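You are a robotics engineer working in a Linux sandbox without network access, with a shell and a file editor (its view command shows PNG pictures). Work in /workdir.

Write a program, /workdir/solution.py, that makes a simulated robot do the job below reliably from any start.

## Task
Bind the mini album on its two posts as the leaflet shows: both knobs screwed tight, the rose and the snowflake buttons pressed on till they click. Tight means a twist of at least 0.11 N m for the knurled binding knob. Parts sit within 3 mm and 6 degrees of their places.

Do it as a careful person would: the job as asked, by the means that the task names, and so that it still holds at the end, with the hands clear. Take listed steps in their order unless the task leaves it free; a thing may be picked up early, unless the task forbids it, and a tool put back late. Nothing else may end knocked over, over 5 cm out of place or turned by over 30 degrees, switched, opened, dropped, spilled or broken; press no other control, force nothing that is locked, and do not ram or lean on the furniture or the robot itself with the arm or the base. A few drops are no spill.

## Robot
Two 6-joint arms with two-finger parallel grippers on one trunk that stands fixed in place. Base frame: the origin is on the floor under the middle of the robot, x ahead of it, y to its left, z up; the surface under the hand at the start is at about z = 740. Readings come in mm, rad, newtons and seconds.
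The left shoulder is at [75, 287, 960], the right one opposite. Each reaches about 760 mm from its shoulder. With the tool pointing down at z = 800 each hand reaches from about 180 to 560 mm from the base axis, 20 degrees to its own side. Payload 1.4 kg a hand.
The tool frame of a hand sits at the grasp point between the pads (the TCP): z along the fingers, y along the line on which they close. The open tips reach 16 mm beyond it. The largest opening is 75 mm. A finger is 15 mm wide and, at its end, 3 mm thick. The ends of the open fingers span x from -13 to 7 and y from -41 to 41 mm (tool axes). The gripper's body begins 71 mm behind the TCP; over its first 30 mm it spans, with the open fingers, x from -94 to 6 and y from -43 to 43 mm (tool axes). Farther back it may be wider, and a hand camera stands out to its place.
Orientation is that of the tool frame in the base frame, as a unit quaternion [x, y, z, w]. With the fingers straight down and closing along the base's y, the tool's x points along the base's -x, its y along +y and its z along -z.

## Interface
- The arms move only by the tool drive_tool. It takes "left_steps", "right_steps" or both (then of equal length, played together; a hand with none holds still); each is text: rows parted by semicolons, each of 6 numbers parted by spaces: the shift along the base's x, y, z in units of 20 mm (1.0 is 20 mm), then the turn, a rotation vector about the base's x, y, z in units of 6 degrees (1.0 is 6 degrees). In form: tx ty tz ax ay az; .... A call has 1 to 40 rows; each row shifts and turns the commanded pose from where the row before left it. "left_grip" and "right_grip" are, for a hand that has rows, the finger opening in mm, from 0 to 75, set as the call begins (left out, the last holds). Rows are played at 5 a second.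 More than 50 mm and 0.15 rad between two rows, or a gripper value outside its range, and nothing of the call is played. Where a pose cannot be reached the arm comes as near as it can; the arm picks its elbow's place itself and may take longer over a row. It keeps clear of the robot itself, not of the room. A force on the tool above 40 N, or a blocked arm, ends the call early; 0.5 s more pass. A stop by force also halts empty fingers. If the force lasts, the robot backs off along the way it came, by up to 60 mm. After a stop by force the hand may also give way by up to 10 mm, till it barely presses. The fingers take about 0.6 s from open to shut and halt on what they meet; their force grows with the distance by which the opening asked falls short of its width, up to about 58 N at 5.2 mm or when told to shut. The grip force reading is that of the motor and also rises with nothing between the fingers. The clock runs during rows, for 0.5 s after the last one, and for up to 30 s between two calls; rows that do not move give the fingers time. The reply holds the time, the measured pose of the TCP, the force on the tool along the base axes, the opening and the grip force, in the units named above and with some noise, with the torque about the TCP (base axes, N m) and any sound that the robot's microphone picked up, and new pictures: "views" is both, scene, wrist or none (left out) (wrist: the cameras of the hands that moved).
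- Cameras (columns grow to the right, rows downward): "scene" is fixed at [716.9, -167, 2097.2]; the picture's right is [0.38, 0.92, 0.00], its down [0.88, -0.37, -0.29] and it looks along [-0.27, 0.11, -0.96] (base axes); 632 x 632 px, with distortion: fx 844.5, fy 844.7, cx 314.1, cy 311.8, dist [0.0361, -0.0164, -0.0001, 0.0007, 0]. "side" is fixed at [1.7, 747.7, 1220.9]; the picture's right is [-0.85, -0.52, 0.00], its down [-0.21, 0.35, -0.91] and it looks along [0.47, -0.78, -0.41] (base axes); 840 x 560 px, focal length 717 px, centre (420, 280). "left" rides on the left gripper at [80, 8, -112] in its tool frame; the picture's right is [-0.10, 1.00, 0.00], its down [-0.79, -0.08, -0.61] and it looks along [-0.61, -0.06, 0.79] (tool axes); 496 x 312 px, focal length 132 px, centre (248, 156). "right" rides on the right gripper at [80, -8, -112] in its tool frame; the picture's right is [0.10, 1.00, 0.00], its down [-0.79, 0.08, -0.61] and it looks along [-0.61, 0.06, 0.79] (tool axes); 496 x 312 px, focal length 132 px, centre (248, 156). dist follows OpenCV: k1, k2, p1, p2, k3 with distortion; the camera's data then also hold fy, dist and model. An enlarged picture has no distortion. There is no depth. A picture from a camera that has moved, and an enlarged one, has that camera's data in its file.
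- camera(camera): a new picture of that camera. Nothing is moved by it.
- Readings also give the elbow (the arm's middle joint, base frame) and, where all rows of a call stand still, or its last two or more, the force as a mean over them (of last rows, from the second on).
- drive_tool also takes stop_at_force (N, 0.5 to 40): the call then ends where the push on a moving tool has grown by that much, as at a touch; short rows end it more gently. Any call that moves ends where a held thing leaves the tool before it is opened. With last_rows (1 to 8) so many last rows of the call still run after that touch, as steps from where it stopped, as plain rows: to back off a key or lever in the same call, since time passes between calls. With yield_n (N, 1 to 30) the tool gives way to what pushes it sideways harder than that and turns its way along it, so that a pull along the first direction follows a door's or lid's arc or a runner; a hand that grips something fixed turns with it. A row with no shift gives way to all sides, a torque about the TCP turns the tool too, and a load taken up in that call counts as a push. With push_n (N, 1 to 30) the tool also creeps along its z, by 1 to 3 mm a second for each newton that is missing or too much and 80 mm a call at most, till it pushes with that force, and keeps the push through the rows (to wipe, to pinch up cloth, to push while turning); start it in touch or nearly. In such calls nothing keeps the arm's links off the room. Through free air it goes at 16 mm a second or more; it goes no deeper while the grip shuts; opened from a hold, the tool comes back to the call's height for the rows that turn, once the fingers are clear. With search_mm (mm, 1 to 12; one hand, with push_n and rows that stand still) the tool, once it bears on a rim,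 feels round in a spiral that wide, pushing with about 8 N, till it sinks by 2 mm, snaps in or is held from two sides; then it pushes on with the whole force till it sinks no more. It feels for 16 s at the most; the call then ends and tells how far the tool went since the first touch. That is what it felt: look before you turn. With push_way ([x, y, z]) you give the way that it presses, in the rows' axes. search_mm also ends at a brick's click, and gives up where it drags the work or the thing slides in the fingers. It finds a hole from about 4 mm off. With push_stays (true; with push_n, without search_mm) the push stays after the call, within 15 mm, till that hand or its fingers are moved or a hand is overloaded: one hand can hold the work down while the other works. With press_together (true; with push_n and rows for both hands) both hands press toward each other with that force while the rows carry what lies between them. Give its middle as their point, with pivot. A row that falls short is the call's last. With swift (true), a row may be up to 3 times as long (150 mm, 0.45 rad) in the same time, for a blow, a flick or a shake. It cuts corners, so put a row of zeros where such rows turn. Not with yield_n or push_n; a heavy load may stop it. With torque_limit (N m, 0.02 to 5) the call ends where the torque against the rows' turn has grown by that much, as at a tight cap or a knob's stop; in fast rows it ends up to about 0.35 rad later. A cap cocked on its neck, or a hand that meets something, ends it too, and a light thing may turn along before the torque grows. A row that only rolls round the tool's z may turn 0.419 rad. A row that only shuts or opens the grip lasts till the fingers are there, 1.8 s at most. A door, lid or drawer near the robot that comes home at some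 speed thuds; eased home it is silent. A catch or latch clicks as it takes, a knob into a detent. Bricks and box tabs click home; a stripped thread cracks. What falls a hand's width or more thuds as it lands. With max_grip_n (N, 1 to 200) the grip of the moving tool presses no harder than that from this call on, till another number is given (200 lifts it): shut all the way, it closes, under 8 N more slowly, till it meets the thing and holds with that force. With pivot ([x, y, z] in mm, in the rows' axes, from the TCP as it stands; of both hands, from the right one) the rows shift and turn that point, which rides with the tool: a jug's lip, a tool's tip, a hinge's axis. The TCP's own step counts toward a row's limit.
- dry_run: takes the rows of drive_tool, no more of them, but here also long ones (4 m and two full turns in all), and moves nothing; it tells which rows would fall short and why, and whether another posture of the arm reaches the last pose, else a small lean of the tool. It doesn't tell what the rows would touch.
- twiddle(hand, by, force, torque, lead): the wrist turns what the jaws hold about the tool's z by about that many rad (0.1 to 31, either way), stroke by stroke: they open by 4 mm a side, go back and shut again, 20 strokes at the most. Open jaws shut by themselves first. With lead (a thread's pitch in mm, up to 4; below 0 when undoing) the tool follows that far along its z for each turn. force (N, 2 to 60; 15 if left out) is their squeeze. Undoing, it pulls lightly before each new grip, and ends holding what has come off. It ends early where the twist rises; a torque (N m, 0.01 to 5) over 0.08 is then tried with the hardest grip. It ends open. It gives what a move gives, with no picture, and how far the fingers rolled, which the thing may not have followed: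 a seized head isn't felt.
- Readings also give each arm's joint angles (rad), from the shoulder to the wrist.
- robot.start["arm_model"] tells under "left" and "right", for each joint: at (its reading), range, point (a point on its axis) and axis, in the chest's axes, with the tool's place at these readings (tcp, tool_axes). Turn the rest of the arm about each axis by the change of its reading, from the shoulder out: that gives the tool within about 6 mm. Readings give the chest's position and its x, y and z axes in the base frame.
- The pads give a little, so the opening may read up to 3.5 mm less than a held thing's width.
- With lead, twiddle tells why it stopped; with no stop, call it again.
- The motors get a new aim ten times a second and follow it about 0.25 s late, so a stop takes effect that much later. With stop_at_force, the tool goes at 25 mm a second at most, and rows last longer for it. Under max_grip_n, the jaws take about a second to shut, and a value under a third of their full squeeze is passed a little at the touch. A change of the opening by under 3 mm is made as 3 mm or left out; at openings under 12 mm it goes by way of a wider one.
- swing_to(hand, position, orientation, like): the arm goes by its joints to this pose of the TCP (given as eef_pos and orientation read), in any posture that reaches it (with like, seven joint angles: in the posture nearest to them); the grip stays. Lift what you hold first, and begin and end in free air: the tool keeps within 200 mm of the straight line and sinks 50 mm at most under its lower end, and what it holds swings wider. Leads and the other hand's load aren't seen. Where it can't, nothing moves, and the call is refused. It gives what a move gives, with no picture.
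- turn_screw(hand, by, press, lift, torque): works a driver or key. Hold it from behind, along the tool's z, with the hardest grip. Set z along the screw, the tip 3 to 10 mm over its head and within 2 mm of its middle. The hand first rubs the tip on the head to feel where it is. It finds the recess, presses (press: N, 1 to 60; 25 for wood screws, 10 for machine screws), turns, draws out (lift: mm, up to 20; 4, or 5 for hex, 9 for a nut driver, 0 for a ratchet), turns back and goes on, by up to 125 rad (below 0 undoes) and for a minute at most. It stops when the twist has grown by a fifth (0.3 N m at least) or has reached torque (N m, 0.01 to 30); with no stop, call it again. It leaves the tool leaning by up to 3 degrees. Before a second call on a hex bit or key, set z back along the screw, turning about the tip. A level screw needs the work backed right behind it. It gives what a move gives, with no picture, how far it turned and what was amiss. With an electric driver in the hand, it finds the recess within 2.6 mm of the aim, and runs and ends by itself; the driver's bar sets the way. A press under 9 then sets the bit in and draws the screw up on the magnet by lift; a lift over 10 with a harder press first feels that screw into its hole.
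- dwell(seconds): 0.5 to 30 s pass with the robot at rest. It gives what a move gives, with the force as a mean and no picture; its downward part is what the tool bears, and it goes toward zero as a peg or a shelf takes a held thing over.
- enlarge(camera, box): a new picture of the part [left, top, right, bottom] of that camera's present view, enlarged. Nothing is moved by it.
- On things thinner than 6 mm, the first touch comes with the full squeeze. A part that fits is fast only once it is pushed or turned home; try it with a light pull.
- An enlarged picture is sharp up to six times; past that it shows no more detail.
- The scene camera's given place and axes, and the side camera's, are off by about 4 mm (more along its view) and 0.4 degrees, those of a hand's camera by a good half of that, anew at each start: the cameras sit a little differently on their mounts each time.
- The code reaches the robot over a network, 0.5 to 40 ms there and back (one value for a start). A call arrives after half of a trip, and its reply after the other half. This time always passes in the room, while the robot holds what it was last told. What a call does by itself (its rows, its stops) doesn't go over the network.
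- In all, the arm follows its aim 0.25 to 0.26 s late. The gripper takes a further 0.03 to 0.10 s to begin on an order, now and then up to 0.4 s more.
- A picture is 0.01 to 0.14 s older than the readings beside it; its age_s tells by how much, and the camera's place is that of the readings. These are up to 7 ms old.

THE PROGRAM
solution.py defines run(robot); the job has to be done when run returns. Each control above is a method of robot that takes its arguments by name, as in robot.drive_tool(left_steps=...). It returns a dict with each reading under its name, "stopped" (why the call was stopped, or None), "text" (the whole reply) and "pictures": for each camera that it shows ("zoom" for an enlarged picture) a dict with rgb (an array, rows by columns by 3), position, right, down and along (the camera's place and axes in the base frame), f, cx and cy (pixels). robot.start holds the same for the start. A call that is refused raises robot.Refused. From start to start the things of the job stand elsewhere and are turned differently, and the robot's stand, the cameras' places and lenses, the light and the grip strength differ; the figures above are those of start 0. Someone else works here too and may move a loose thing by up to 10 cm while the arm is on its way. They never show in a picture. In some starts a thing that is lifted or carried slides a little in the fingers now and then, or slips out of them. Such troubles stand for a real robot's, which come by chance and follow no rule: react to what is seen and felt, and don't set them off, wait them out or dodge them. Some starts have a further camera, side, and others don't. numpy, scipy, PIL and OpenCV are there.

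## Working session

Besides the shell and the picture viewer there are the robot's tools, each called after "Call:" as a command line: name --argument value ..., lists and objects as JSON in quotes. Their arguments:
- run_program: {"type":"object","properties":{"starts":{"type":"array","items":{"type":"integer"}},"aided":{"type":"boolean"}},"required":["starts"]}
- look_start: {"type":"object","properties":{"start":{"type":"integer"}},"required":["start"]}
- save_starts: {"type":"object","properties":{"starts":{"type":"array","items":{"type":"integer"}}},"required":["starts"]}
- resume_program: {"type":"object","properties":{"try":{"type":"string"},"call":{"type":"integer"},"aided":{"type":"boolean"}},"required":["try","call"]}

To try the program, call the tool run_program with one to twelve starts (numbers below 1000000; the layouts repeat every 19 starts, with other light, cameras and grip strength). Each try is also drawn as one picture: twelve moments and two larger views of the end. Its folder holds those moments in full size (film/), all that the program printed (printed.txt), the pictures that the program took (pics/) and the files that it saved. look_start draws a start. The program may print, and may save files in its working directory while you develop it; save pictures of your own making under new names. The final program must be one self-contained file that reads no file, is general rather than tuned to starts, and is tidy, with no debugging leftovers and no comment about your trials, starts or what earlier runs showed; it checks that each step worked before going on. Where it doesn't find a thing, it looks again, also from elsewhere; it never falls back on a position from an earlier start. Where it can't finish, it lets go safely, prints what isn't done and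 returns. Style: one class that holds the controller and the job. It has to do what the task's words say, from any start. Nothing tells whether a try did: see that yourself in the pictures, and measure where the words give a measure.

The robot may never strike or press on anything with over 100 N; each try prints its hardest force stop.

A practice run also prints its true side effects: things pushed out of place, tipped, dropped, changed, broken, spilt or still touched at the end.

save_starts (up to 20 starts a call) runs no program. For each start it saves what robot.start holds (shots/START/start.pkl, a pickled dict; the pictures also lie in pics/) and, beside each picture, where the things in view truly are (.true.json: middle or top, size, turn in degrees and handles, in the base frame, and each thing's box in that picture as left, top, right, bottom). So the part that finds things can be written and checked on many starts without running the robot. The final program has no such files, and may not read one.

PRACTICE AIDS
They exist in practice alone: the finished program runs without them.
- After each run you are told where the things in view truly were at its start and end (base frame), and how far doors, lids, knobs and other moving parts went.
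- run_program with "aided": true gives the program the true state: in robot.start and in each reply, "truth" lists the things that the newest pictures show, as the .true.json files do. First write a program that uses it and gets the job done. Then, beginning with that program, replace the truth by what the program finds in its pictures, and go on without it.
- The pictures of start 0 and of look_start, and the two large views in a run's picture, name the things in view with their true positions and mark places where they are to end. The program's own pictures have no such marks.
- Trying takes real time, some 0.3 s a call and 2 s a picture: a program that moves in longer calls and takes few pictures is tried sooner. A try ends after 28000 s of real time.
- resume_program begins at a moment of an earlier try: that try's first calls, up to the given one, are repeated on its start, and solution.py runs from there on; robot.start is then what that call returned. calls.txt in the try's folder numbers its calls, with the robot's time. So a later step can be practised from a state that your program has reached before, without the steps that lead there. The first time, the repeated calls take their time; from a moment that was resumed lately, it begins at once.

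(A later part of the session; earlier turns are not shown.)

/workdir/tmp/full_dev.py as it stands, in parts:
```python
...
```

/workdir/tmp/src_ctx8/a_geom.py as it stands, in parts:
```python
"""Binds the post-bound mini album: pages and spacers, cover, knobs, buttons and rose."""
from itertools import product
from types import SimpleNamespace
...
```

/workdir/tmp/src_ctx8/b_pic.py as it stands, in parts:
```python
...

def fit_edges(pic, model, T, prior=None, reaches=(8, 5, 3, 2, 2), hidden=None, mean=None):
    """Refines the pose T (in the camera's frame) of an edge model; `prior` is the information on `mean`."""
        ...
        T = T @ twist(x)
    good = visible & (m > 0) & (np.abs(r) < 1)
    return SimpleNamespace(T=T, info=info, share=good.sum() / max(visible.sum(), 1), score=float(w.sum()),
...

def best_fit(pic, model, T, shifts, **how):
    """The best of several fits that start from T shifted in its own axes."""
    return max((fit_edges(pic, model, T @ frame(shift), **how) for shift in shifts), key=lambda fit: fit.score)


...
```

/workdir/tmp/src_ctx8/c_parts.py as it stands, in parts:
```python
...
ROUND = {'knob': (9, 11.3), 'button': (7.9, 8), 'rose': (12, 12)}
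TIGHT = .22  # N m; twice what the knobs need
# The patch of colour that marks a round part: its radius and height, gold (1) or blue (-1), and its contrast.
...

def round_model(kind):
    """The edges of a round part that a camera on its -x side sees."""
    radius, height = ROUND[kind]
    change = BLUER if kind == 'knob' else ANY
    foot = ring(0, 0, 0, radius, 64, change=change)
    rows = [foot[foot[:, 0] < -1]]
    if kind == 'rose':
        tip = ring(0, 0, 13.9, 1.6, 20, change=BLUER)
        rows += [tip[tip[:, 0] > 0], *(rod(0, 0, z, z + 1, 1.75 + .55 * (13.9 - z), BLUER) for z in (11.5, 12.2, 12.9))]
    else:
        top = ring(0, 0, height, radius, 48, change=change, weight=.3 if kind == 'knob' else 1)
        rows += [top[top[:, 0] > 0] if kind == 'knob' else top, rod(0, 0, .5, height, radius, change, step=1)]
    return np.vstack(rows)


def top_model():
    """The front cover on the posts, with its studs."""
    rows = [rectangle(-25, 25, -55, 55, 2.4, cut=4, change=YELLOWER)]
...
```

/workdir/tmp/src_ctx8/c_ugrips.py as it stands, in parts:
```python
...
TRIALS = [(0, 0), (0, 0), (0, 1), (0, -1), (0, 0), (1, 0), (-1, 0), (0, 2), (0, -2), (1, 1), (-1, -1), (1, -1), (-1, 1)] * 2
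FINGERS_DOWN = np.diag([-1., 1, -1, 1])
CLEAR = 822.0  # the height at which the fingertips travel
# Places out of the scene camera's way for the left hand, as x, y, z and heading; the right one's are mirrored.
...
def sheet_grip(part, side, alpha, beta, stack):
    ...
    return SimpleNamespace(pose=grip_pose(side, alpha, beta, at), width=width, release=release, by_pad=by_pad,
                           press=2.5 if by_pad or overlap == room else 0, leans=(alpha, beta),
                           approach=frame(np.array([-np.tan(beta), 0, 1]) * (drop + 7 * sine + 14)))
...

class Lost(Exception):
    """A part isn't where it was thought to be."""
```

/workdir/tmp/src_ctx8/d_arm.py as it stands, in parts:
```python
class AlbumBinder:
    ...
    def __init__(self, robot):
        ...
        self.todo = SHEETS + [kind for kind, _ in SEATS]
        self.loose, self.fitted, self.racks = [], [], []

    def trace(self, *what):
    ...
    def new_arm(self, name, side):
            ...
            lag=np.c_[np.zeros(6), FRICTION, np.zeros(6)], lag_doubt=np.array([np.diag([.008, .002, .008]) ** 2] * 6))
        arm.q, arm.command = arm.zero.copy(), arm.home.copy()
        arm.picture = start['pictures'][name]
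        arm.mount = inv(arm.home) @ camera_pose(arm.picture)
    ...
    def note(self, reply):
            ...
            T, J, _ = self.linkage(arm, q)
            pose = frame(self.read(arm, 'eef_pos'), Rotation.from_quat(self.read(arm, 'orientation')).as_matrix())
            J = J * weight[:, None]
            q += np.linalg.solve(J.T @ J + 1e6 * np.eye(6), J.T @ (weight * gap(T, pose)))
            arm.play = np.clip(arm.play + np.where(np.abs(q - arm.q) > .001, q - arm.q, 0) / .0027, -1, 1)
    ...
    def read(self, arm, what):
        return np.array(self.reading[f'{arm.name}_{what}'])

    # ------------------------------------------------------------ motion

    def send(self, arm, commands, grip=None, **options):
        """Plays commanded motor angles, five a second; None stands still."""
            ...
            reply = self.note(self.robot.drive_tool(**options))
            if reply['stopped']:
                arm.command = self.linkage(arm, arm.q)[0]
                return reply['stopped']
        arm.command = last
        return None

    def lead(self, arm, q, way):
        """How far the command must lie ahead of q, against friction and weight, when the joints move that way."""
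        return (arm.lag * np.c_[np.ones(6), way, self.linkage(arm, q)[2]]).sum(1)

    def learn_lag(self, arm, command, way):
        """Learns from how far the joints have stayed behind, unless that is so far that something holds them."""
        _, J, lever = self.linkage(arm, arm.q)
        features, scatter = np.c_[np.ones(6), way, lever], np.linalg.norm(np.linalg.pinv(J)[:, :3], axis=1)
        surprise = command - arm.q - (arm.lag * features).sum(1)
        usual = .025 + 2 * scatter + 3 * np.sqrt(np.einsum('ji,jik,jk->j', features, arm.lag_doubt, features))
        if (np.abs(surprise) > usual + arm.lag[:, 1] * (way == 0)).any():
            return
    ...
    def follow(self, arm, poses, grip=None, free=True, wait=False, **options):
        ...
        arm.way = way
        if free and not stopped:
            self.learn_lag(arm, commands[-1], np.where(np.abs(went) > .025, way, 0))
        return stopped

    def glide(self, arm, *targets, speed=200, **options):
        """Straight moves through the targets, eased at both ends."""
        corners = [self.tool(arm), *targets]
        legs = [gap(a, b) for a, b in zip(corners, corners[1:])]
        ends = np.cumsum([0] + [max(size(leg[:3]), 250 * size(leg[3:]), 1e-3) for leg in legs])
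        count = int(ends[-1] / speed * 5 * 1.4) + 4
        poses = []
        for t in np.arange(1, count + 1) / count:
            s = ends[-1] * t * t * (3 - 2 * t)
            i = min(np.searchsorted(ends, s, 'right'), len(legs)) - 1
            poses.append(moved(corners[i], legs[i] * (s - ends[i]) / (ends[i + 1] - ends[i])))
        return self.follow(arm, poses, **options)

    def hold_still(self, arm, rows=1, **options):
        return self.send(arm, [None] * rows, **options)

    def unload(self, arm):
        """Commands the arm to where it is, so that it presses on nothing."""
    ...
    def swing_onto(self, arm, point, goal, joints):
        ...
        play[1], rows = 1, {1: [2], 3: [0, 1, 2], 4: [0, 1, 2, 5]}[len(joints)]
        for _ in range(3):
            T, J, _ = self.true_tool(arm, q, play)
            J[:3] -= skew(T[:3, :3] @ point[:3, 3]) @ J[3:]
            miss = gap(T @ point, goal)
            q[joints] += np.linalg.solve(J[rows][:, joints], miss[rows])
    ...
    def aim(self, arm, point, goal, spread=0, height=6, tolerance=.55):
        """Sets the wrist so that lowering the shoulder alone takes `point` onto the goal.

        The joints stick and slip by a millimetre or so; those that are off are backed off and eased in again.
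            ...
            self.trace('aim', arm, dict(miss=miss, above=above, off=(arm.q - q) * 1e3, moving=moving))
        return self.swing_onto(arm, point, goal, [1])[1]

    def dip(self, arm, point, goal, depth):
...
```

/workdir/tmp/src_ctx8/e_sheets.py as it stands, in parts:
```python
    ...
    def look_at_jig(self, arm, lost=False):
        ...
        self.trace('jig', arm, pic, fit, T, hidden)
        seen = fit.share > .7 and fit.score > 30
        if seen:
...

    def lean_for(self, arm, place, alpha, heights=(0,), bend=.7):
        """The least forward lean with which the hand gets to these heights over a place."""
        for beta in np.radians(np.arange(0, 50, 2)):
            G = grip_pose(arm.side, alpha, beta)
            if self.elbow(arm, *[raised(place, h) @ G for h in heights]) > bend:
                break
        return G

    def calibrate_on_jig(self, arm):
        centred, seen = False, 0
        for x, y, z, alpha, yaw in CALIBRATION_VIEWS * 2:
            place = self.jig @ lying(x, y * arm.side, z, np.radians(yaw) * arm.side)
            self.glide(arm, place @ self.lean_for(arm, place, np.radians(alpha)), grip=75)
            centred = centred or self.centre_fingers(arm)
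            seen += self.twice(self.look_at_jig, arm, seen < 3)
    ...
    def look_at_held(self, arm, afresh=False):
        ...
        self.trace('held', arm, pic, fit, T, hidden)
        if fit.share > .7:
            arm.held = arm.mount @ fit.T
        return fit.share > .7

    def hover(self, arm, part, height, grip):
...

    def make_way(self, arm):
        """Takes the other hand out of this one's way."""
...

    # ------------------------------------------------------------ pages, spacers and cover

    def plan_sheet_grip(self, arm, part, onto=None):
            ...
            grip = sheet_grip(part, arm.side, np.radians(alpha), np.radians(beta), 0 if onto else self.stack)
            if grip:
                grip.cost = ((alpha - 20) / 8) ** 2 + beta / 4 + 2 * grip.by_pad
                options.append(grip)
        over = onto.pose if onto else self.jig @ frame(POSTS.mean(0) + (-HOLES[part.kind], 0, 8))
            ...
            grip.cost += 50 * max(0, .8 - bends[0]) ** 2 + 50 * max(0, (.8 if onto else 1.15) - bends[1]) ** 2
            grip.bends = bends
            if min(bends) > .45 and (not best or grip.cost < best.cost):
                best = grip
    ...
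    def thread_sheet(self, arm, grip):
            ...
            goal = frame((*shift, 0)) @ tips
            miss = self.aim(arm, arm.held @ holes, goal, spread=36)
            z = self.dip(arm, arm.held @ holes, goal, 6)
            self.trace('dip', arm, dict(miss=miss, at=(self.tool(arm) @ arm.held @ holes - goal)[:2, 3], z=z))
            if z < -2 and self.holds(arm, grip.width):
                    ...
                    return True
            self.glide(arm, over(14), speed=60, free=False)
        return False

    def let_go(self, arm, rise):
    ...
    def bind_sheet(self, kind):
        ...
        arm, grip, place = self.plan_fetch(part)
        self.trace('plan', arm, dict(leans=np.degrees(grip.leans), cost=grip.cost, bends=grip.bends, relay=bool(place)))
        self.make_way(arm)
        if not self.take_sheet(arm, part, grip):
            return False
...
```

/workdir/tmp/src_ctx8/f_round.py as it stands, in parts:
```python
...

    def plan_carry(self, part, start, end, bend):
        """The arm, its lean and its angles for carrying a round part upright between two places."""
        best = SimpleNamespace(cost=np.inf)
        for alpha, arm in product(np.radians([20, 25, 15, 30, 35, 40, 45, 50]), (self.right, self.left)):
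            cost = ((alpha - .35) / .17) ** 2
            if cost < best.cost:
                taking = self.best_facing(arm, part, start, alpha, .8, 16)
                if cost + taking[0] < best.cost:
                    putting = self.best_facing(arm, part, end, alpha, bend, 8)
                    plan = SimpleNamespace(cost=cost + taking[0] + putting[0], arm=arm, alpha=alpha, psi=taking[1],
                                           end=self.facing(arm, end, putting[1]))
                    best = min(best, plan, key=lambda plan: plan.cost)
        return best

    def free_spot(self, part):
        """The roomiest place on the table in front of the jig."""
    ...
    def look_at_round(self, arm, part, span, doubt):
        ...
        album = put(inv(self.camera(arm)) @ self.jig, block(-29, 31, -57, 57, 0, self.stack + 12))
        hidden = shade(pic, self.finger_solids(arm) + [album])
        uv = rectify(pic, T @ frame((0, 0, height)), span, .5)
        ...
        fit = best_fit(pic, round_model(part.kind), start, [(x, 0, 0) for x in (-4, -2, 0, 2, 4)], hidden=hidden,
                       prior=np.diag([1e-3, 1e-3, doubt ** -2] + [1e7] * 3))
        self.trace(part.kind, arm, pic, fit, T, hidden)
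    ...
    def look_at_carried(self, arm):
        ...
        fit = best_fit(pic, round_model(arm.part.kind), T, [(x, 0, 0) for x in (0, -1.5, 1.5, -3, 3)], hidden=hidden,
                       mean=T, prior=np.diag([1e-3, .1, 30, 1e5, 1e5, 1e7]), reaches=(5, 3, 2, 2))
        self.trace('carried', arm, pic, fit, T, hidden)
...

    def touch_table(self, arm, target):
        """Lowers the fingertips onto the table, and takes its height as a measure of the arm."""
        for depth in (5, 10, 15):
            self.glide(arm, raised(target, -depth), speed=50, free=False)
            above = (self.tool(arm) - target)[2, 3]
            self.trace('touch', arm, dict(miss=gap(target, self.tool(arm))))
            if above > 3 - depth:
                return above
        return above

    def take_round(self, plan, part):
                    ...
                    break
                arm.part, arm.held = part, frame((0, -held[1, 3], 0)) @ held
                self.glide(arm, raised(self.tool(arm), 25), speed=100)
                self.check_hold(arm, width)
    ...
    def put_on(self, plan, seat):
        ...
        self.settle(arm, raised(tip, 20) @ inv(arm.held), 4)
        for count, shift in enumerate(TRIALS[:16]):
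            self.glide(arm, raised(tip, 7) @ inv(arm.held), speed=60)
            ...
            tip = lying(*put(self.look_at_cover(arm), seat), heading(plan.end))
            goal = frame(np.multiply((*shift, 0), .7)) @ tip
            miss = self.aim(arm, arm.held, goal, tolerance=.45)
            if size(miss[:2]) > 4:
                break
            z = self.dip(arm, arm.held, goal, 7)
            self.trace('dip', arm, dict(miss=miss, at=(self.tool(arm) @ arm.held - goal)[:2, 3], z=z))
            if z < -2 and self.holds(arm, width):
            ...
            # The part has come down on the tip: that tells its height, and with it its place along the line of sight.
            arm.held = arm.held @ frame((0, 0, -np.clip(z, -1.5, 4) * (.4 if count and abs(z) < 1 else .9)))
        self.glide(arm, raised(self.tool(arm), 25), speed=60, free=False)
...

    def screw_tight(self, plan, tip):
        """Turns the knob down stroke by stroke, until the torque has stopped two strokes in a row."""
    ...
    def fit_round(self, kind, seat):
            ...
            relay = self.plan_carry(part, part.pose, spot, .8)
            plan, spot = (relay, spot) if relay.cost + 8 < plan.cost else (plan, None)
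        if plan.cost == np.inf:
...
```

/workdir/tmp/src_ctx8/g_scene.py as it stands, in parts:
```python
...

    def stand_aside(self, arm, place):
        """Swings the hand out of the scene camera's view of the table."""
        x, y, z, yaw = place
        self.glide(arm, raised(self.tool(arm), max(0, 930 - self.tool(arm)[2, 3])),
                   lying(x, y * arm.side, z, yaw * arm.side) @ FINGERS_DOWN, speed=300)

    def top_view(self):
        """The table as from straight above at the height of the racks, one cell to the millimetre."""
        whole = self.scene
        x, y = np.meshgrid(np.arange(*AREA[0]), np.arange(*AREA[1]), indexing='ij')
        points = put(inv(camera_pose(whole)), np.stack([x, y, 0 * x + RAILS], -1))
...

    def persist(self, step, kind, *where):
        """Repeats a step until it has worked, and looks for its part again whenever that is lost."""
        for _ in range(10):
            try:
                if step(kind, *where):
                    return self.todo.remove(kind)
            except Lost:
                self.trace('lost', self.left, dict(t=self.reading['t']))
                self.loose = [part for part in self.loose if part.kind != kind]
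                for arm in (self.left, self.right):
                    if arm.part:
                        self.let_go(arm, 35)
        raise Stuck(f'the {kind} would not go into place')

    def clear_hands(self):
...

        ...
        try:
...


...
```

```bash
cd /workdir && cat > tmp/ed.py <<'E'
def sub(f,a,b,n=1):
    p='/workdir/src/'+f; s=open(p).read()
    assert s.count(a)==n,(f,s.count(a),a[:60]); open(p,'w').write(s.replace(a,b))
def func(f,name,new):
    """replace a whole def (method or function) by name"""
    import re
    p='/workdir/src/'+f; s=open(p).read()
    m=re.search(r'^( *)def '+name+r'\(.*?(?=^\1(?:def |@|# -----|class )|^(?:def |class |# -----)|\Z)',s,re.S|re.M)
    assert m,name
    tail=m[0][len(m[0].rstrip('\n')):]
    open(p,'w').write(s[:m.start()]+new.strip('\n')+tail+s[m.end():])
E
cat > tmp/e1.py <<'E'
from ed import *
sub('a_geom.py','from itertools import product','from contextlib import suppress\nfrom itertools import product')
# ---- pictures
sub('b_pic.py','reaches=(8, 5, 3, 2, 2), hidden=None, mean=None):','reaches=(8, 5, 3, 2, 2), hidden=None, mean=None, slack=1):')
sub('b_pic.py','(np.abs(r) < 1)','(np.abs(r) < slack)')
func('c_parts.py','round_model','''
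def round_model(kind):
    """The edges of a round part that a camera on its -x side sees."""
    radius, height = ROUND[kind]
    change = BLUER if kind == 'knob' else ANY
    foot = ring(0, 0, 0, radius, 64, change=change)
    rows = [foot[foot[:, 0] < -1]]
    if kind == 'rose':
        tip = ring(0, 0, 13.9, 1.6, 20, change=BLUER)
        rows += [tip[tip[:, 0] > 0], *(rod(0, 0, z, z + 1, 1.75 + .55 * (13.9 - z), BLUER) for z in (11.5, 12.2, 12.9))]
    elif kind == 'knob':
        dome = ring(0, 0, 12.3, 8.5, 48, change=change, weight=.3)
        rows += [dome[dome[:, 0] > 3], rod(0, 0, .5, height, radius, change, step=1)]
    else:
        rows += [ring(0, 0, height, radius, 48), rod(0, 0, .5, height, radius, step=1)]
    return np.vstack(rows)
''')
sub('c_ugrips.py',"CLEAR = 822.0  # the height at which the fingertips travel","CLEAR = 840.0  # the height at which the fingertips travel; they sag on the way")
sub('c_ugrips.py',"FINGERS_DOWN =","ROUND_TRIALS = [(0, 0), (0, 0), (-1, 0), (1, 0), (-1, -1), (-1, 1), (-2, 0), (0, 0), (0, -1), (0, 1), (2, 0), (-3, 0)]\nFINGERS_DOWN =")
sub('c_ugrips.py','''class Lost(Exception):''','''class Blocked(Exception):
    """An arm hasn't got to where it was sent."""


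class Lost(Exception):''')
# ---- arm
sub('d_arm.py',"        self.loose, self.fitted, self.racks = [], [], []\n","        self.loose, self.fitted, self.racks, self.tried = [], [], [], []\n")
sub('d_arm.py',"        arm.q, arm.command = arm.zero.copy(), arm.home.copy()\n","        arm.range[2, 0] = .3  # a straight elbow can't be steered\n        arm.q, arm.command = arm.zero.copy(), arm.home.copy()\n")
func('d_arm.py','solve','''
    def solve(self, arm, target, q, play):
        """Motor angles near q that take the tool as near to a true pose as it gets, and the miss in mm."""
        weight, (low, high) = np.array([1, 1, 1, 200, 200, 200.]), arm.range.T + [[.03], [-.03]]
        for _ in range(40):
            T, J, _ = self.true_tool(arm, q, play)
            error, J = gap(T, target) * weight, J * weight[:, None]
            for _ in range(2):
                step = np.linalg.solve(J.T @ J + (4 + 3 * size(error)) * np.eye(6), J.T @ error)
                J[:, (q <= low) & (step < 0) | (q >= high) & (step > 0)] = 0
            if size(error) < .02 or size(step) < 1e-5:
                break
            q = np.clip(q + step / max(1, np.abs(step).max() / .4), low, high)
        return q, size(error)
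''')
sub('d_arm.py','''            pose = frame(self.read(arm, 'eef_pos'), Rotation.from_quat(self.read(arm, 'orientation')).as_matrix())
            J = J * weight[:, None]
            q += np.linalg.solve(J.T @ J + 1e6 * np.eye(6), J.T @ (weight * gap(T, pose)))''','''            J = J * weight[:, None]
            q += np.linalg.solve(J.T @ J + 1e6 * np.eye(6), J.T @ (weight * gap(T, self.read_pose(arm))))''')
sub('d_arm.py','''        return np.array(self.reading[f'{arm.name}_{what}'])
''','''        return np.array(self.reading[f'{arm.name}_{what}'])

    def read_pose(self, arm):
        return frame(self.read(arm, 'eef_pos'), Rotation.from_quat(self.read(arm, 'orientation')).as_matrix())
''')
sub('d_arm.py','''            if reply['stopped']:
                arm.command = self.linkage(arm, arm.q)[0]
                return reply['stopped']
        arm.command = last
        return None
''','''            if reply['stopped']:
                arm.command = self.read_pose(arm)
                return reply['stopped']
            if 'out of reach' in reply['text']:
                self.start_afresh(arm)
                raise Blocked(arm)
        arm.command = last
        return None

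    def start_afresh(self, arm):
        """Rows count from the commanded pose; after a call that was cut short, this makes that pose known again."""
        arm.command = self.read_pose(arm)
        with suppress(self.robot.Refused):
            self.note(self.robot.swing_to(hand=arm.name, position=self.read(arm, 'eef_pos').tolist(),
                                          orientation=self.read(arm, 'orientation').tolist(),
                                          like=self.read(arm, 'joint angles').tolist()))
''')
sub('d_arm.py','''        if free and not stopped:
            self.learn_lag(arm, commands[-1], np.where(np.abs(went) > .025, way, 0))
        return stopped
''','''        if free:
            if stopped or size((self.tool(arm) - poses[-1])[:3, 3]) > 35:
                self.start_afresh(arm)
                raise Blocked(arm)
            self.learn_lag(arm, commands[-1], np.where(np.abs(went) > .025, way, 0))
        return stopped
''')
func('d_arm.py','glide','''
    def glide(self, arm, *targets, speed=200, **options):
        """Straight moves through the targets, eased at both ends, that give the shoulder a wide berth."""
        corners = [self.tool(arm), *targets]
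        legs = [gap(a, b) for a, b in zip(corners, corners[1:])]
        ends = np.cumsum([0] + [max(size(leg[:3]), 250 * size(leg[3:]), 1e-3) for leg in legs])
        berth = min(200, *(size(T[:2, 3] - arm.points[0, :2]) for T in corners))
        count = int(ends[-1] / speed * 5 * 1.4) + 4
        poses = []
        for t in np.arange(1, count + 1) / count:
            s = ends[-1] * t * t * (3 - 2 * t)
            i = min(np.searchsorted(ends, s, 'right'), len(legs)) - 1
            T = moved(corners[i], legs[i] * (s - ends[i]) / (ends[i + 1] - ends[i]))
            away = (T[:3, 3] - arm.points[0]) * (1, 1, 0)
            poses.append(frame(away * max(0, berth / size(away) - 1)) @ T)
        return self.follow(arm, poses, **options)
''')
# ---- sheets
sub('e_sheets.py',"seen = fit.share > .7 and fit.score > 30","seen = fit.score > 30 and fit.share > (.6 if fit.score > 45 else .7)")
func('e_sheets.py','lean_for','''
    def lean_for(self, arm, place, alpha, heights=(0,), bend=.7):
        """The least lean, forward or else sideways too, with which the hand gets to these heights over a place."""
        options = []
        for more, beta in product((0, .15, .3), np.radians(np.arange(0, 50, 2))):
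            G = grip_pose(arm.side, alpha + more, beta)
            options.append((self.elbow(arm, *[raised(place, h) @ G for h in heights]), G))
            if options[-1][0] > bend:
                break
        return max(options, key=lambda option: option[0])[1]
''')
sub('e_sheets.py','''        if fit.share > .7:
            arm.held = arm.mount @ fit.T
        return fit.share > .7
''','''        if fit.share > (.6 if fit.score > 55 else .7):
            arm.held = arm.mount @ fit.T
''')
func('e_sheets.py','make_way','''
    def make_way(self, arm, place):
        """Takes the other hand out of this one's way to a place."""
        other = self.right if arm is self.left else self.left
        if arm.side * place[1, 3] < -110:
            self.stand_aside(other, ASIDE[0])
        elif other.side * self.tool(other)[1, 3] < 450:
            self.rest(other)
''')
sub('e_sheets.py',"grip.cost = ((alpha - 20) / 8) ** 2 + beta / 4 + 2 * grip.by_pad","grip.cost = ((alpha - 20) / 8) ** 2 + beta / 4 + 2 * grip.by_pad + self.setbacks(arm, alpha)")
sub('e_sheets.py',"            if grip:\n                grip.cost","            if grip:\n                grip.alpha = alpha\n                grip.cost")
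sub('e_sheets.py',"            grip.bends = bends\n","            grip.bends = bends  # dev\n")
sub('e_sheets.py',"        self.make_way(arm)\n","        self.tried += [arm.name, (arm.name, grip.alpha)]\n        self.make_way(arm, part.pose)\n")
sub('e_sheets.py',"    # ------------------------------------------------------------ pages, spacers and cover\n",'''    def setbacks(self, arm, alpha):
        """A cost for trying again what hasn't worked at this step."""
        return self.tried.count(arm.name) + 2 * self.tried.count((arm.name, alpha))

    # ------------------------------------------------------------ pages, spacers and cover
''')
sub('e_sheets.py',"leans=np.degrees(grip.leans)","leans=(grip.alpha, grip.beta)")
sub('e_sheets.py',"                grip.alpha = alpha\n","                grip.alpha = alpha\n                grip.beta = beta  # dev\n")
sub('c_ugrips.py'," leans=(alpha, beta),","")
sub('e_sheets.py',"            miss = self.aim(arm, arm.held @ holes, goal, spread=36)\n","            if self.aim(arm, arm.held @ holes, goal, spread=36) > 4:\n                break\n")
sub('e_sheets.py',"self.trace('dip', arm, dict(miss=miss, at","self.trace('dip', arm, dict(miss=self.miss, at")
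sub('e_sheets.py',"            self.glide(arm, over(14), speed=60, free=False)\n        return False","            self.glide(arm, over(14), speed=60, free=False)\n        self.glide(arm, over(30), speed=60, free=False)\n        return False")
sub('d_arm.py',"        return self.swing_onto(arm, point, goal, [1])[1]\n","        self.miss = self.swing_onto(arm, point, goal, [1])[1]  # dev\n        return size(self.swing_onto(arm, point, goal, [1])[1][:2])\n")
sub('d_arm.py',"lowering the shoulder alone takes `point` onto the goal.\n","lowering the shoulder alone takes `point` onto the goal; gives the miss that is left.\n")
# ---- round parts
func('f_round.py','plan_carry','''
    def plan_carry(self, part, start, end, bend):
        """The arm, its lean and its angles for carrying a round part upright between two places."""
        best = SimpleNamespace(cost=np.inf)
        for alpha, arm in product(np.radians([20, 25, 15, 30, 35, 40, 45, 50]), (self.right, self.left)):
            cost = ((alpha - .35) / .17) ** 2 + self.setbacks(arm, alpha)
            if cost < best.cost:
                taking = self.best_facing(arm, part, start, alpha, .8, 16)
                if cost + taking[0] < best.cost:
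                    putting = self.best_facing(arm, part, end, alpha, bend, 8)
                    plan = SimpleNamespace(cost=cost + taking[0] + putting[0], arm=arm, alpha=alpha, psi=taking[1],
                                           end=self.facing(arm, end, putting[1]))
                    best = min(best, plan, key=lambda plan: plan.cost)
        return best
''')
sub('f_round.py',"hidden = shade(pic, self.finger_solids(arm) + [album])","hidden = shade(pic, self.finger_solids(arm) + [album] * bool(part.pose[2, 3] < RAILS + 10))")
sub('f_round.py',"prior=np.diag([1e-3, 1e-3, doubt ** -2] + [1e7] * 3))","prior=np.diag([1e-3, 1e-3, doubt ** -2] + [1e7] * 3), slack=2)")
sub('f_round.py',"prior=np.diag([1e-3, .1, 30, 1e5, 1e5, 1e7]), reaches=(5, 3, 2, 2))","prior=np.diag([1e-3, .1, 30, 1e5, 1e5, 1e7]), reaches=(5, 3, 2, 2), slack=2)")
sub('f_round.py',"            arm.held = arm.mount @ fit.T\n        return fit.share > .5\n","            arm.held = arm.mount @ fit.T\n")
func('f_round.py','touch_table','''
    def touch_table(self, arm, target):
        """Lowers the fingertips onto the table; gives how far above the target they are thought to be there."""
        for depth in (5, 10, 15):
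            self.glide(arm, raised(target, -depth), speed=50, free=False)
            self.trace('touch', arm, dict(miss=gap(target, self.tool(arm))))
            if (self.tool(arm) - target)[2, 3] > 3 - depth:
                break
        return (self.tool(arm) - target)[2, 3]
''')
sub('f_round.py','''        for _ in range(3):
            self.settle(arm, raised(part.pose, 7) @ grip, 2)
            above = self.touch_table(arm, part.pose @ grip)
''','''        drift = np.zeros(3)
        for _ in range(4):
            self.settle(arm, frame((0, 0, 7) - drift) @ part.pose @ grip, 2)
            above = self.touch_table(arm, frame(-drift) @ part.pose @ grip)
            drift += (self.tool(arm) - part.pose @ grip)[:3, 3] * (.6, .6, 0)
''')
sub('f_round.py',"arm.part, arm.held = part, frame((0, -held[1, 3], 0)) @ held\n","arm.part, arm.held = part, frame((0, -held[1, 3], 0)) @ held @ frame((0, 0, -.4))\n")
sub('f_round.py','''        for count, shift in enumerate(TRIALS[:16]):''','''        for shift in ROUND_TRIALS:''')
sub('f_round.py','''            goal = frame(np.multiply((*shift, 0), .7)) @ tip
            miss = self.aim(arm, arm.held, goal, tolerance=.45)
            if size(miss[:2]) > 4:
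                break''','''            goal = tip @ frame(np.multiply((*shift, 0), .7))
            if self.aim(arm, arm.held, goal, tolerance=.45) > 4:
                break''')
sub('f_round.py',"dict(miss=miss, at=(self.tool(arm) @ arm.held - goal)","dict(miss=self.miss, at=(self.tool(arm) @ arm.held - goal)")
sub('f_round.py',"-np.clip(z, -1.5, 4) * (.4 if count and abs(z) < 1 else .9)))",".9 * (np.clip(z, -.9, .1) - min(z, 4))))")
func('f_round.py','screw_tight','''
    def regain_knob(self, arm, axis, hand, turns):
        """After a stroke that has missed the knob, makes sure that it is on its post and comes down around it again."""
        self.hold_still(arm, 2, grip=36)
        self.glide(arm, raised(self.tool(arm), 20), speed=60, free=False)
        self.start_afresh(arm)
        self.settle(arm, raised(axis, 22) @ hand, 2)
        knob = new_part('knob', raised(axis, 1.2 - PITCH * min(turns, 6)))
        if not self.twice(self.look_at_round, arm, knob, 6, 1.5):
            self.glide(arm, raised(self.tool(arm), 20))
            raise Lost
        self.glide(arm, axis @ hand, speed=60, free=False)

    def screw_tight(self, plan, tip):
        """Turns the knob down stroke by stroke until the torque stops it, and tries that once more with less."""
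        arm, hand, axis = plan.arm, round_grip(plan.arm.side, plan.alpha), raised(tip, -4.5)
        end, start = self.stroke_ends(arm, axis, hand)
        turns, stops, misses = -self.sweep(arm, axis, hand, end, .125, 4)[1] / (2 * np.pi), 0, 0
        self.unload(arm)
        arm.part = arm.held = None
        while turns < 12 and stops < 2 and misses < 4:
            lower = raised(axis, -.25 * min(turns, 6))
            self.sweep(arm, lower, hand, start, .25, grip=32, swift=True)
            force = dict(max_grip_n=200, torque_limit=TIGHT[bool(stops or misses)]) if turns > 5.2 else dict(max_grip_n=20)
            stopped, angle = self.sweep(arm, lower, hand, end, .125, 3, grip=0, **force)
            self.trace('stroke', arm, dict(turns=turns, angle=np.degrees(angle), w=self.read(arm, 'width'), stop=bool(stopped),
                                           at=(self.tool(arm) @ inv(hand) - axis)[:3, 3]))
            if self.holds(arm, 2 * ROUND['knob'][0], 3):
                stops = stops + 1 if 'torque' in str(stopped) else 0
                turns -= angle / (2 * np.pi)
            else:
                misses += 1
                self.regain_knob(arm, axis, hand, turns)
        self.let_go(arm, 40)
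        if not stops:
            raise Stuck('a knob does not get tight')
        return True
''')
sub('c_parts.py',"TIGHT = .22  # N m; twice what the knobs need","PITCH = .8\nTIGHT = (.22, .15)  # N m, to tighten a knob and to check it; it needs .11")
sub('f_round.py',"        self.make_way(arm)\n","        self.tried += [arm.name, (arm.name, plan.alpha)]\n        self.make_way(arm, part.pose)\n")
sub('f_round.py',"relay.cost + 8 < plan.cost","relay.cost + 8 < plan.cost")
# ---- job
func('g_scene.py','stand_aside','''
    def stand_aside(self, arm, place):
        """Swings the hand out of the scene camera's view of the table."""
        x, y, z, yaw = place
        here, target = self.tool(arm), lying(x, y * arm.side, z, yaw * arm.side) @ FINGERS_DOWN
        if size((target - here)[:3, 3]) > 40:
            if here[2, 3] < 880:
                self.rest(arm)
            self.glide(arm, raised(self.tool(arm), max(0, 930 - self.tool(arm)[2, 3])), target, speed=300)
''')
func('g_scene.py','persist','''
    def persist(self, step, kind, *where):
        """Repeats a step until it has worked, in other ways after setbacks, and looks for its part again if that is lost."""
        self.tried = []
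        for _ in range(12):
            try:
                if step(kind, *where):
                    return self.todo.remove(kind)
            except Blocked as blocked:
                self.trace('blocked', self.left, dict(t=self.reading['t']))
                self.tried += [blocked.args[0].name] * 5
                self.clear_hands()
            except Lost:
                self.trace('lost', self.left, dict(t=self.reading['t']))
                self.loose = [part for part in self.loose if part.kind != kind]
                for arm in (self.left, self.right):
                    if arm.part:
                        self.let_go(arm, 35)
        raise Stuck(f'the {kind} would not go into place')
''')
func('g_scene.py','clear_hands','''
    def clear_hands(self):
        """Puts back whatever is still held, and takes both hands away from the work."""
        for arm in (self.left, self.right):
            with suppress(Blocked):
                if arm.part:
                    self.set_down(arm, arm.part)
                if self.tool(arm)[2, 3] < 880:
                    self.rest(arm)
''')
func('g_scene.py','run','''
    def run(self):
        try:
            self.survey(sorted(set(self.todo)), np.radians(np.arange(-30, 31, 3)))
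            self.racks = [new_part(part.kind, part.pose, part.floor) for part in self.loose if part.kind not in ROUND]
            for arm in (self.right, self.left):
                self.calibrate_on_jig(arm)
            for kind in SHEETS:
                self.persist(self.bind_sheet, kind)
            for kind, seat in SEATS:
                self.persist(self.fit_round, kind, seat)
        except (Stuck, Blocked, self.robot.Refused) as trouble:
            print(f'Stopped: {trouble}. Not yet fitted: {", ".join(self.todo)}.')
        self.clear_hands()
''') if 0 else None
sub('g_scene.py','except (Stuck, self.robot.Refused)','except (Stuck, self.robot.Refused)')
sub('c_ugrips.py','''class Blocked(Exception):
    """An arm hasn't got to where it was sent."""
''','''class Blocked(Stuck):
    """An arm hasn't got to where it was sent."""

    def __init__(self, arm):
        super().__init__(f'the {arm.name} arm is blocked')
        self.arm = arm
''')
sub('g_scene.py',"blocked.args[0].name","blocked.arm.name")
E
cd tmp && python e1.py && cd .. && python build.py && python -c "import album" && grep -n "solve(" src/*.py | grep -v linalg
```

```text
src/d_arm.py:61:    def solve(self, arm, target, q, play):
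src/d_arm.py:80:            q, miss = self.solve(arm, T, q, np.zeros(6))
src/d_arm.py:162:            ahead = self.solve(arm, T, q, way)[0]
src/d_arm.py:219:        posture = self.solve(arm, raised(goal, height) @ inv(point), arm.q, arm.play)[0]
```

```bash
cd /workdir && cat > tmp/e2.py <<'E'
from ed import *
sub('e_sheets.py','''            self.glide(arm, place @ self.lean_for(arm, place, np.radians(alpha)), grip=75)
''','''            with suppress(Blocked):
                self.glide(arm, place @ self.lean_for(arm, place, np.radians(alpha)), grip=75)
''')
sub('g_scene.py','''                self.clear_hands()
            except Lost''','''                self.clear_hands()
                if blocked.arm.part:
                    raise
            except Lost''')
E
cd tmp && python e2.py && cd .. && python build.py && cat > tmp/kchk.py <<'E'
import sys,glob; sys.path.insert(0,'/workdir')
from album import *
from dbg import *
from collections import defaultdict
R=defaultdict(list)
for s in (38,41,44,45,46,48,52):
    E=[e for e in undump(f'runs/028_start{s}/log.pkl') if e['tag'] in('knob','button','rose','carried') and e['fit']]
    if s==45: E=[e for e in E if e['n']<142]
    for e in E[:45]:
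        pic=dict(e['pic'],rgb=cv2.imdecode(e['pic']['rgb'],1)); h=cv2.imdecode(e['hidden'],0); T=e['T']; f0=e['fit']
        if e['tag']=='carried':
            k=e['arm'].part.kind
            f=best_fit(pic,round_model(k),T,[(x,0,0) for x in (0,-1.5,1.5,-3,3)],hidden=h,mean=T,prior=np.diag([1e-3,.1,30,1e5,1e5,1e7]),reaches=(5,3,2,2),slack=2)
            key='carried '+k
        else:
            k=e['tag']; close=size(T[:3,3])<157; doubt=.3 if close else 1.5
            st=T@frame((*(inv(T)@f0.T)[:2,3],0)); pr=np.diag([1e-3,1e-3,doubt**-2]+[1e7]*3)
            f=best_fit(pic,round_model(k),st,[(x,0,0) for x in (-4,-2,0,2,4)],hidden=h,prior=pr,slack=2)
            key=k+(' close' if close else ' far')
            if not close:
                for sh in ((0,14,0),(16,0,0),(0,-26,0)):
                    g=best_fit(pic,round_model(k),st@frame(sh),[(x,0,0) for x in (-4,-2,0,2,4)],hidden=h,prior=pr,slack=2)
                    if size((g.T-f.T)[:3,3])>4: R['FALSE '+k].append((0,g.share,g.score,0,0))
        d=(inv(f0.T)@f.T)[:3,3]
        R[key].append((f0.share,f.share,f.score,d[0],d[1]))
for k,v in sorted(R.items()):
    v=np.array(v); print(k,len(v),'old',np.percentile(v[:,0],[0,10,50]),'new',np.percentile(v[:,1],[0,10,50,90,100]),'score',np.percentile(v[:,2],[0,50,100]),'dx',np.percentile(v[:,3],[0,10,50,90,100]))
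E
python tmp/kchk.py
```

```text
FALSE button 39 old [0. 0. 0.] new [0.   0.01 0.2  0.37 0.49] score [ 0.    3.92 14.98] dx [0. 0. 0. 0. 0.]
FALSE knob 312 old [0. 0. 0.] new [0.   0.   0.05 0.3  0.39] score [0.   0.81 6.24] dx [0. 0. 0. 0. 0.]
FALSE rose 18 old [0. 0. 0.] new [0.06 0.08 0.15 0.52 0.55] score [0.61 1.35 8.78] dx [0. 0. 0. 0. 0.]
button close 17 old [0.69 0.69 0.8 ] new [0.52 0.78 0.9  0.97 0.97] score [16.08 20.73 32.62] dx [-0.6  -0.41 -0.02  0.1   3.38]
button far 13 old [0.81 0.85 0.9 ] new [0.9  0.94 0.99 1.   1.  ] score [22.33 30.5  33.79] dx [-0.15 -0.06  0.03  0.18  0.23]
carried button 19 old [0.6  0.73 0.93] new [0.76 0.91 0.98 1.   1.  ] score [12.44 20.97 36.32] dx [-0.02 -0.   -0.    0.01  0.1 ]
carried knob 42 old [0.42 0.46 0.59] new [0.63 0.75 0.84 0.95 1.  ] score [ 4.    6.63 10.59] dx [-0.44 -0.07  0.01  0.09  0.19]
carried rose 10 old [0.59 0.79 0.91] new [0.71 0.95 1.   1.   1.  ] score [ 8.36 18.43 20.92] dx [-0.11 -0.02 -0.    0.    0.01]
knob close 39 old [0.41 0.44 0.55] new [0.84 0.9  0.96 0.99 1.  ] score [ 8.33 10.44 16.82] dx [-0.13 -0.06  0.03  0.1   0.17]
knob far 106 old [0.41 0.48 0.85] new [0.81 0.86 0.99 1.   1.  ] score [10.1  13.77 21.2 ] dx [-0.39 -0.05  0.43  0.97  1.42]
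rose close 4 old [0.66 0.67 0.69] new [0.77 0.79 0.85 0.85 0.85] score [ 6.46  8.35 11.65] dx [-0.04 -0.02  0.03  0.04  0.04]
rose far 6 old [0.62 0.63 0.7 ] new [0.66 0.68 0.8  0.89 0.91] score [ 8.14 10.61 13.16] dx [-0.14 -0.07  0.01  0.07  0.08]
```

```bash
cd /workdir && sed -e 's/^R=defaultdict(list)/R=defaultdict(list)\ndef best_fit(pic,model,T,shifts,**how): return max((fit_edges(pic,model,T@frame(s),**how) for s in shifts),key=lambda f:f.score*f.share)/' tmp/kchk.py > tmp/kchk2.py && python tmp/kchk2.py | cut -c1-200
```

```text
FALSE button 39 old [0. 0. 0.] new [0.   0.01 0.2  0.38 0.49] score [ 0.    3.92 14.98] dx [0. 0. 0. 0. 0.]
FALSE knob 312 old [0. 0. 0.] new [0.   0.   0.06 0.3  0.39] score [0.   0.8  6.24] dx [0. 0. 0. 0. 0.]
FALSE rose 18 old [0. 0. 0.] new [0.06 0.08 0.15 0.54 0.57] score [0.61 1.35 8.58] dx [0. 0. 0. 0. 0.]
button close 17 old [0.69 0.69 0.8 ] new [0.75 0.8  0.9  0.97 0.97] score [15.86 20.73 32.62] dx [-0.6  -0.41 -0.02  0.09  0.14]
button far 13 old [0.81 0.85 0.9 ] new [0.9  0.94 0.99 1.   1.  ] score [22.33 30.5  33.79] dx [-0.15 -0.06  0.03  0.18  0.23]
carried button 19 old [0.6  0.73 0.93] new [0.76 0.92 0.98 1.   1.  ] score [12.44 20.97 36.32] dx [-0.02 -0.   -0.    0.01  0.1 ]
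carried knob 42 old [0.42 0.46 0.59] new [0.63 0.75 0.85 0.95 1.  ] score [ 4.    6.54 10.59] dx [-0.44 -0.07  0.    0.08  0.19]
carried rose 10 old [0.59 0.79 0.91] new [0.71 0.95 1.   1.   1.  ] score [ 8.36 18.43 20.92] dx [-0.11 -0.02 -0.    0.    0.01]
knob close 39 old [0.41 0.44 0.55] new [0.84 0.9  0.96 0.99 1.  ] score [ 8.27 10.44 16.82] dx [-0.13 -0.06  0.03  0.1   0.17]
knob far 106 old [0.41 0.48 0.85] new [0.81 0.87 0.99 1.   1.  ] score [ 9.54 13.77 21.2 ] dx [-0.39 -0.05  0.43  0.97  1.33]
rose close 4 old [0.66 0.67 0.69] new [0.77 0.79 0.85 0.85 0.85] score [ 6.46  8.35 11.65] dx [-0.04 -0.02  0.03  0.04  0.04]
rose far 6 old [0.62 0.63 0.7 ] new [0.66 0.69 0.8  0.89 0.91] score [ 8.14 10.61 13.16] dx [-0.14 -0.07  0.01  0.07  0.08]
```

```bash
cd /workdir && python - <<'E'
import sys; sys.path.insert(0,'tmp')
from ed import *
sub('b_pic.py',"for shift in shifts), key=lambda fit: fit.score)","for shift in shifts),\n               key=lambda fit: fit.score * fit.share)")
E
python build.py && sed -i 's/>8000 or reply\[.t.\]>3000/>4300 or reply["t"]>2500/' devbase.py && grep -n "dev cap" devbase.py && python - <<'E'
import re
s=open('/workdir/devbase.py').read()
s=s.replace("        if time.time()-s.t0>4300","        if 'out of reach' in reply['text']: say('EVENT t=%.0f'%reply['t'],[l for l in reply['text'].split('\\n') if 'out of reach' in l])\n        if time.time()-s.t0>4300")
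open('/workdir/devbase.py','w').write(s)
E
cat > tmp/simtest.py <<'E'
# offline check of paths: no robot
import sys,pickle; sys.path.insert(0,'/workdir')
from album import *
from types import SimpleNamespace as N
import time
st=pickle.load(open('/workdir/shots/1/start.pkl','rb'))
s=AlbumBinder(N(start=st)); a=s.right; s.jig=lying(536,-105,752)
T=frame((504,192,840))@grip_pose(-1,.5,.35)
t=time.time(); q,m=s.solve(a,T,np.array([1,.8,1.3,.9,1.4,-1.]),np.zeros(6)); print(q,m,gap(s.true_tool(a,q,np.zeros(6))[0],T),time.time()-t)
T=frame((560,230,840))@grip_pose(-1,.5,.35)
t=time.time(); q,m=s.solve(a,T,np.array([1,.8,1.3,.9,1.4,-1.]),np.zeros(6)); print(q,m,gap(s.true_tool(a,q,np.zeros(6))[0],T),time.time()-t)
t=time.time(); G=s.lean_for(a,frame((504,192,752)),.3,[55]); print(s.elbow(a,frame((504,192,807))@G),time.time()-t)
E
python tmp/simtest.py; cp tmp/full_dev.py solution.py
```

```text
38:        if time.time()-s.t0>4300 or reply["t"]>2500: raise RuntimeError('dev cap')
[ 0.86136534  1.32718634  0.33        0.84094227  1.48569059 -0.77575765] 12.456185801001704 [ 5.23378412e+00  5.99776042e+00  1.60876416e+00 -3.56488201e-02
  3.08891734e-02 -2.25632534e-03] 0.015732526779174805
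[ 0.83327788  1.37672878  0.33        0.63881207  1.4648141  -0.80262538] 55.61739233047981 [ 2.55593136e+01  2.77087249e+01  5.70221817e+00 -1.50618452e-01
  1.35054973e-01 -8.21056645e-03] 0.020340442657470703
0.7359446445760163 0.45218658447265625
```

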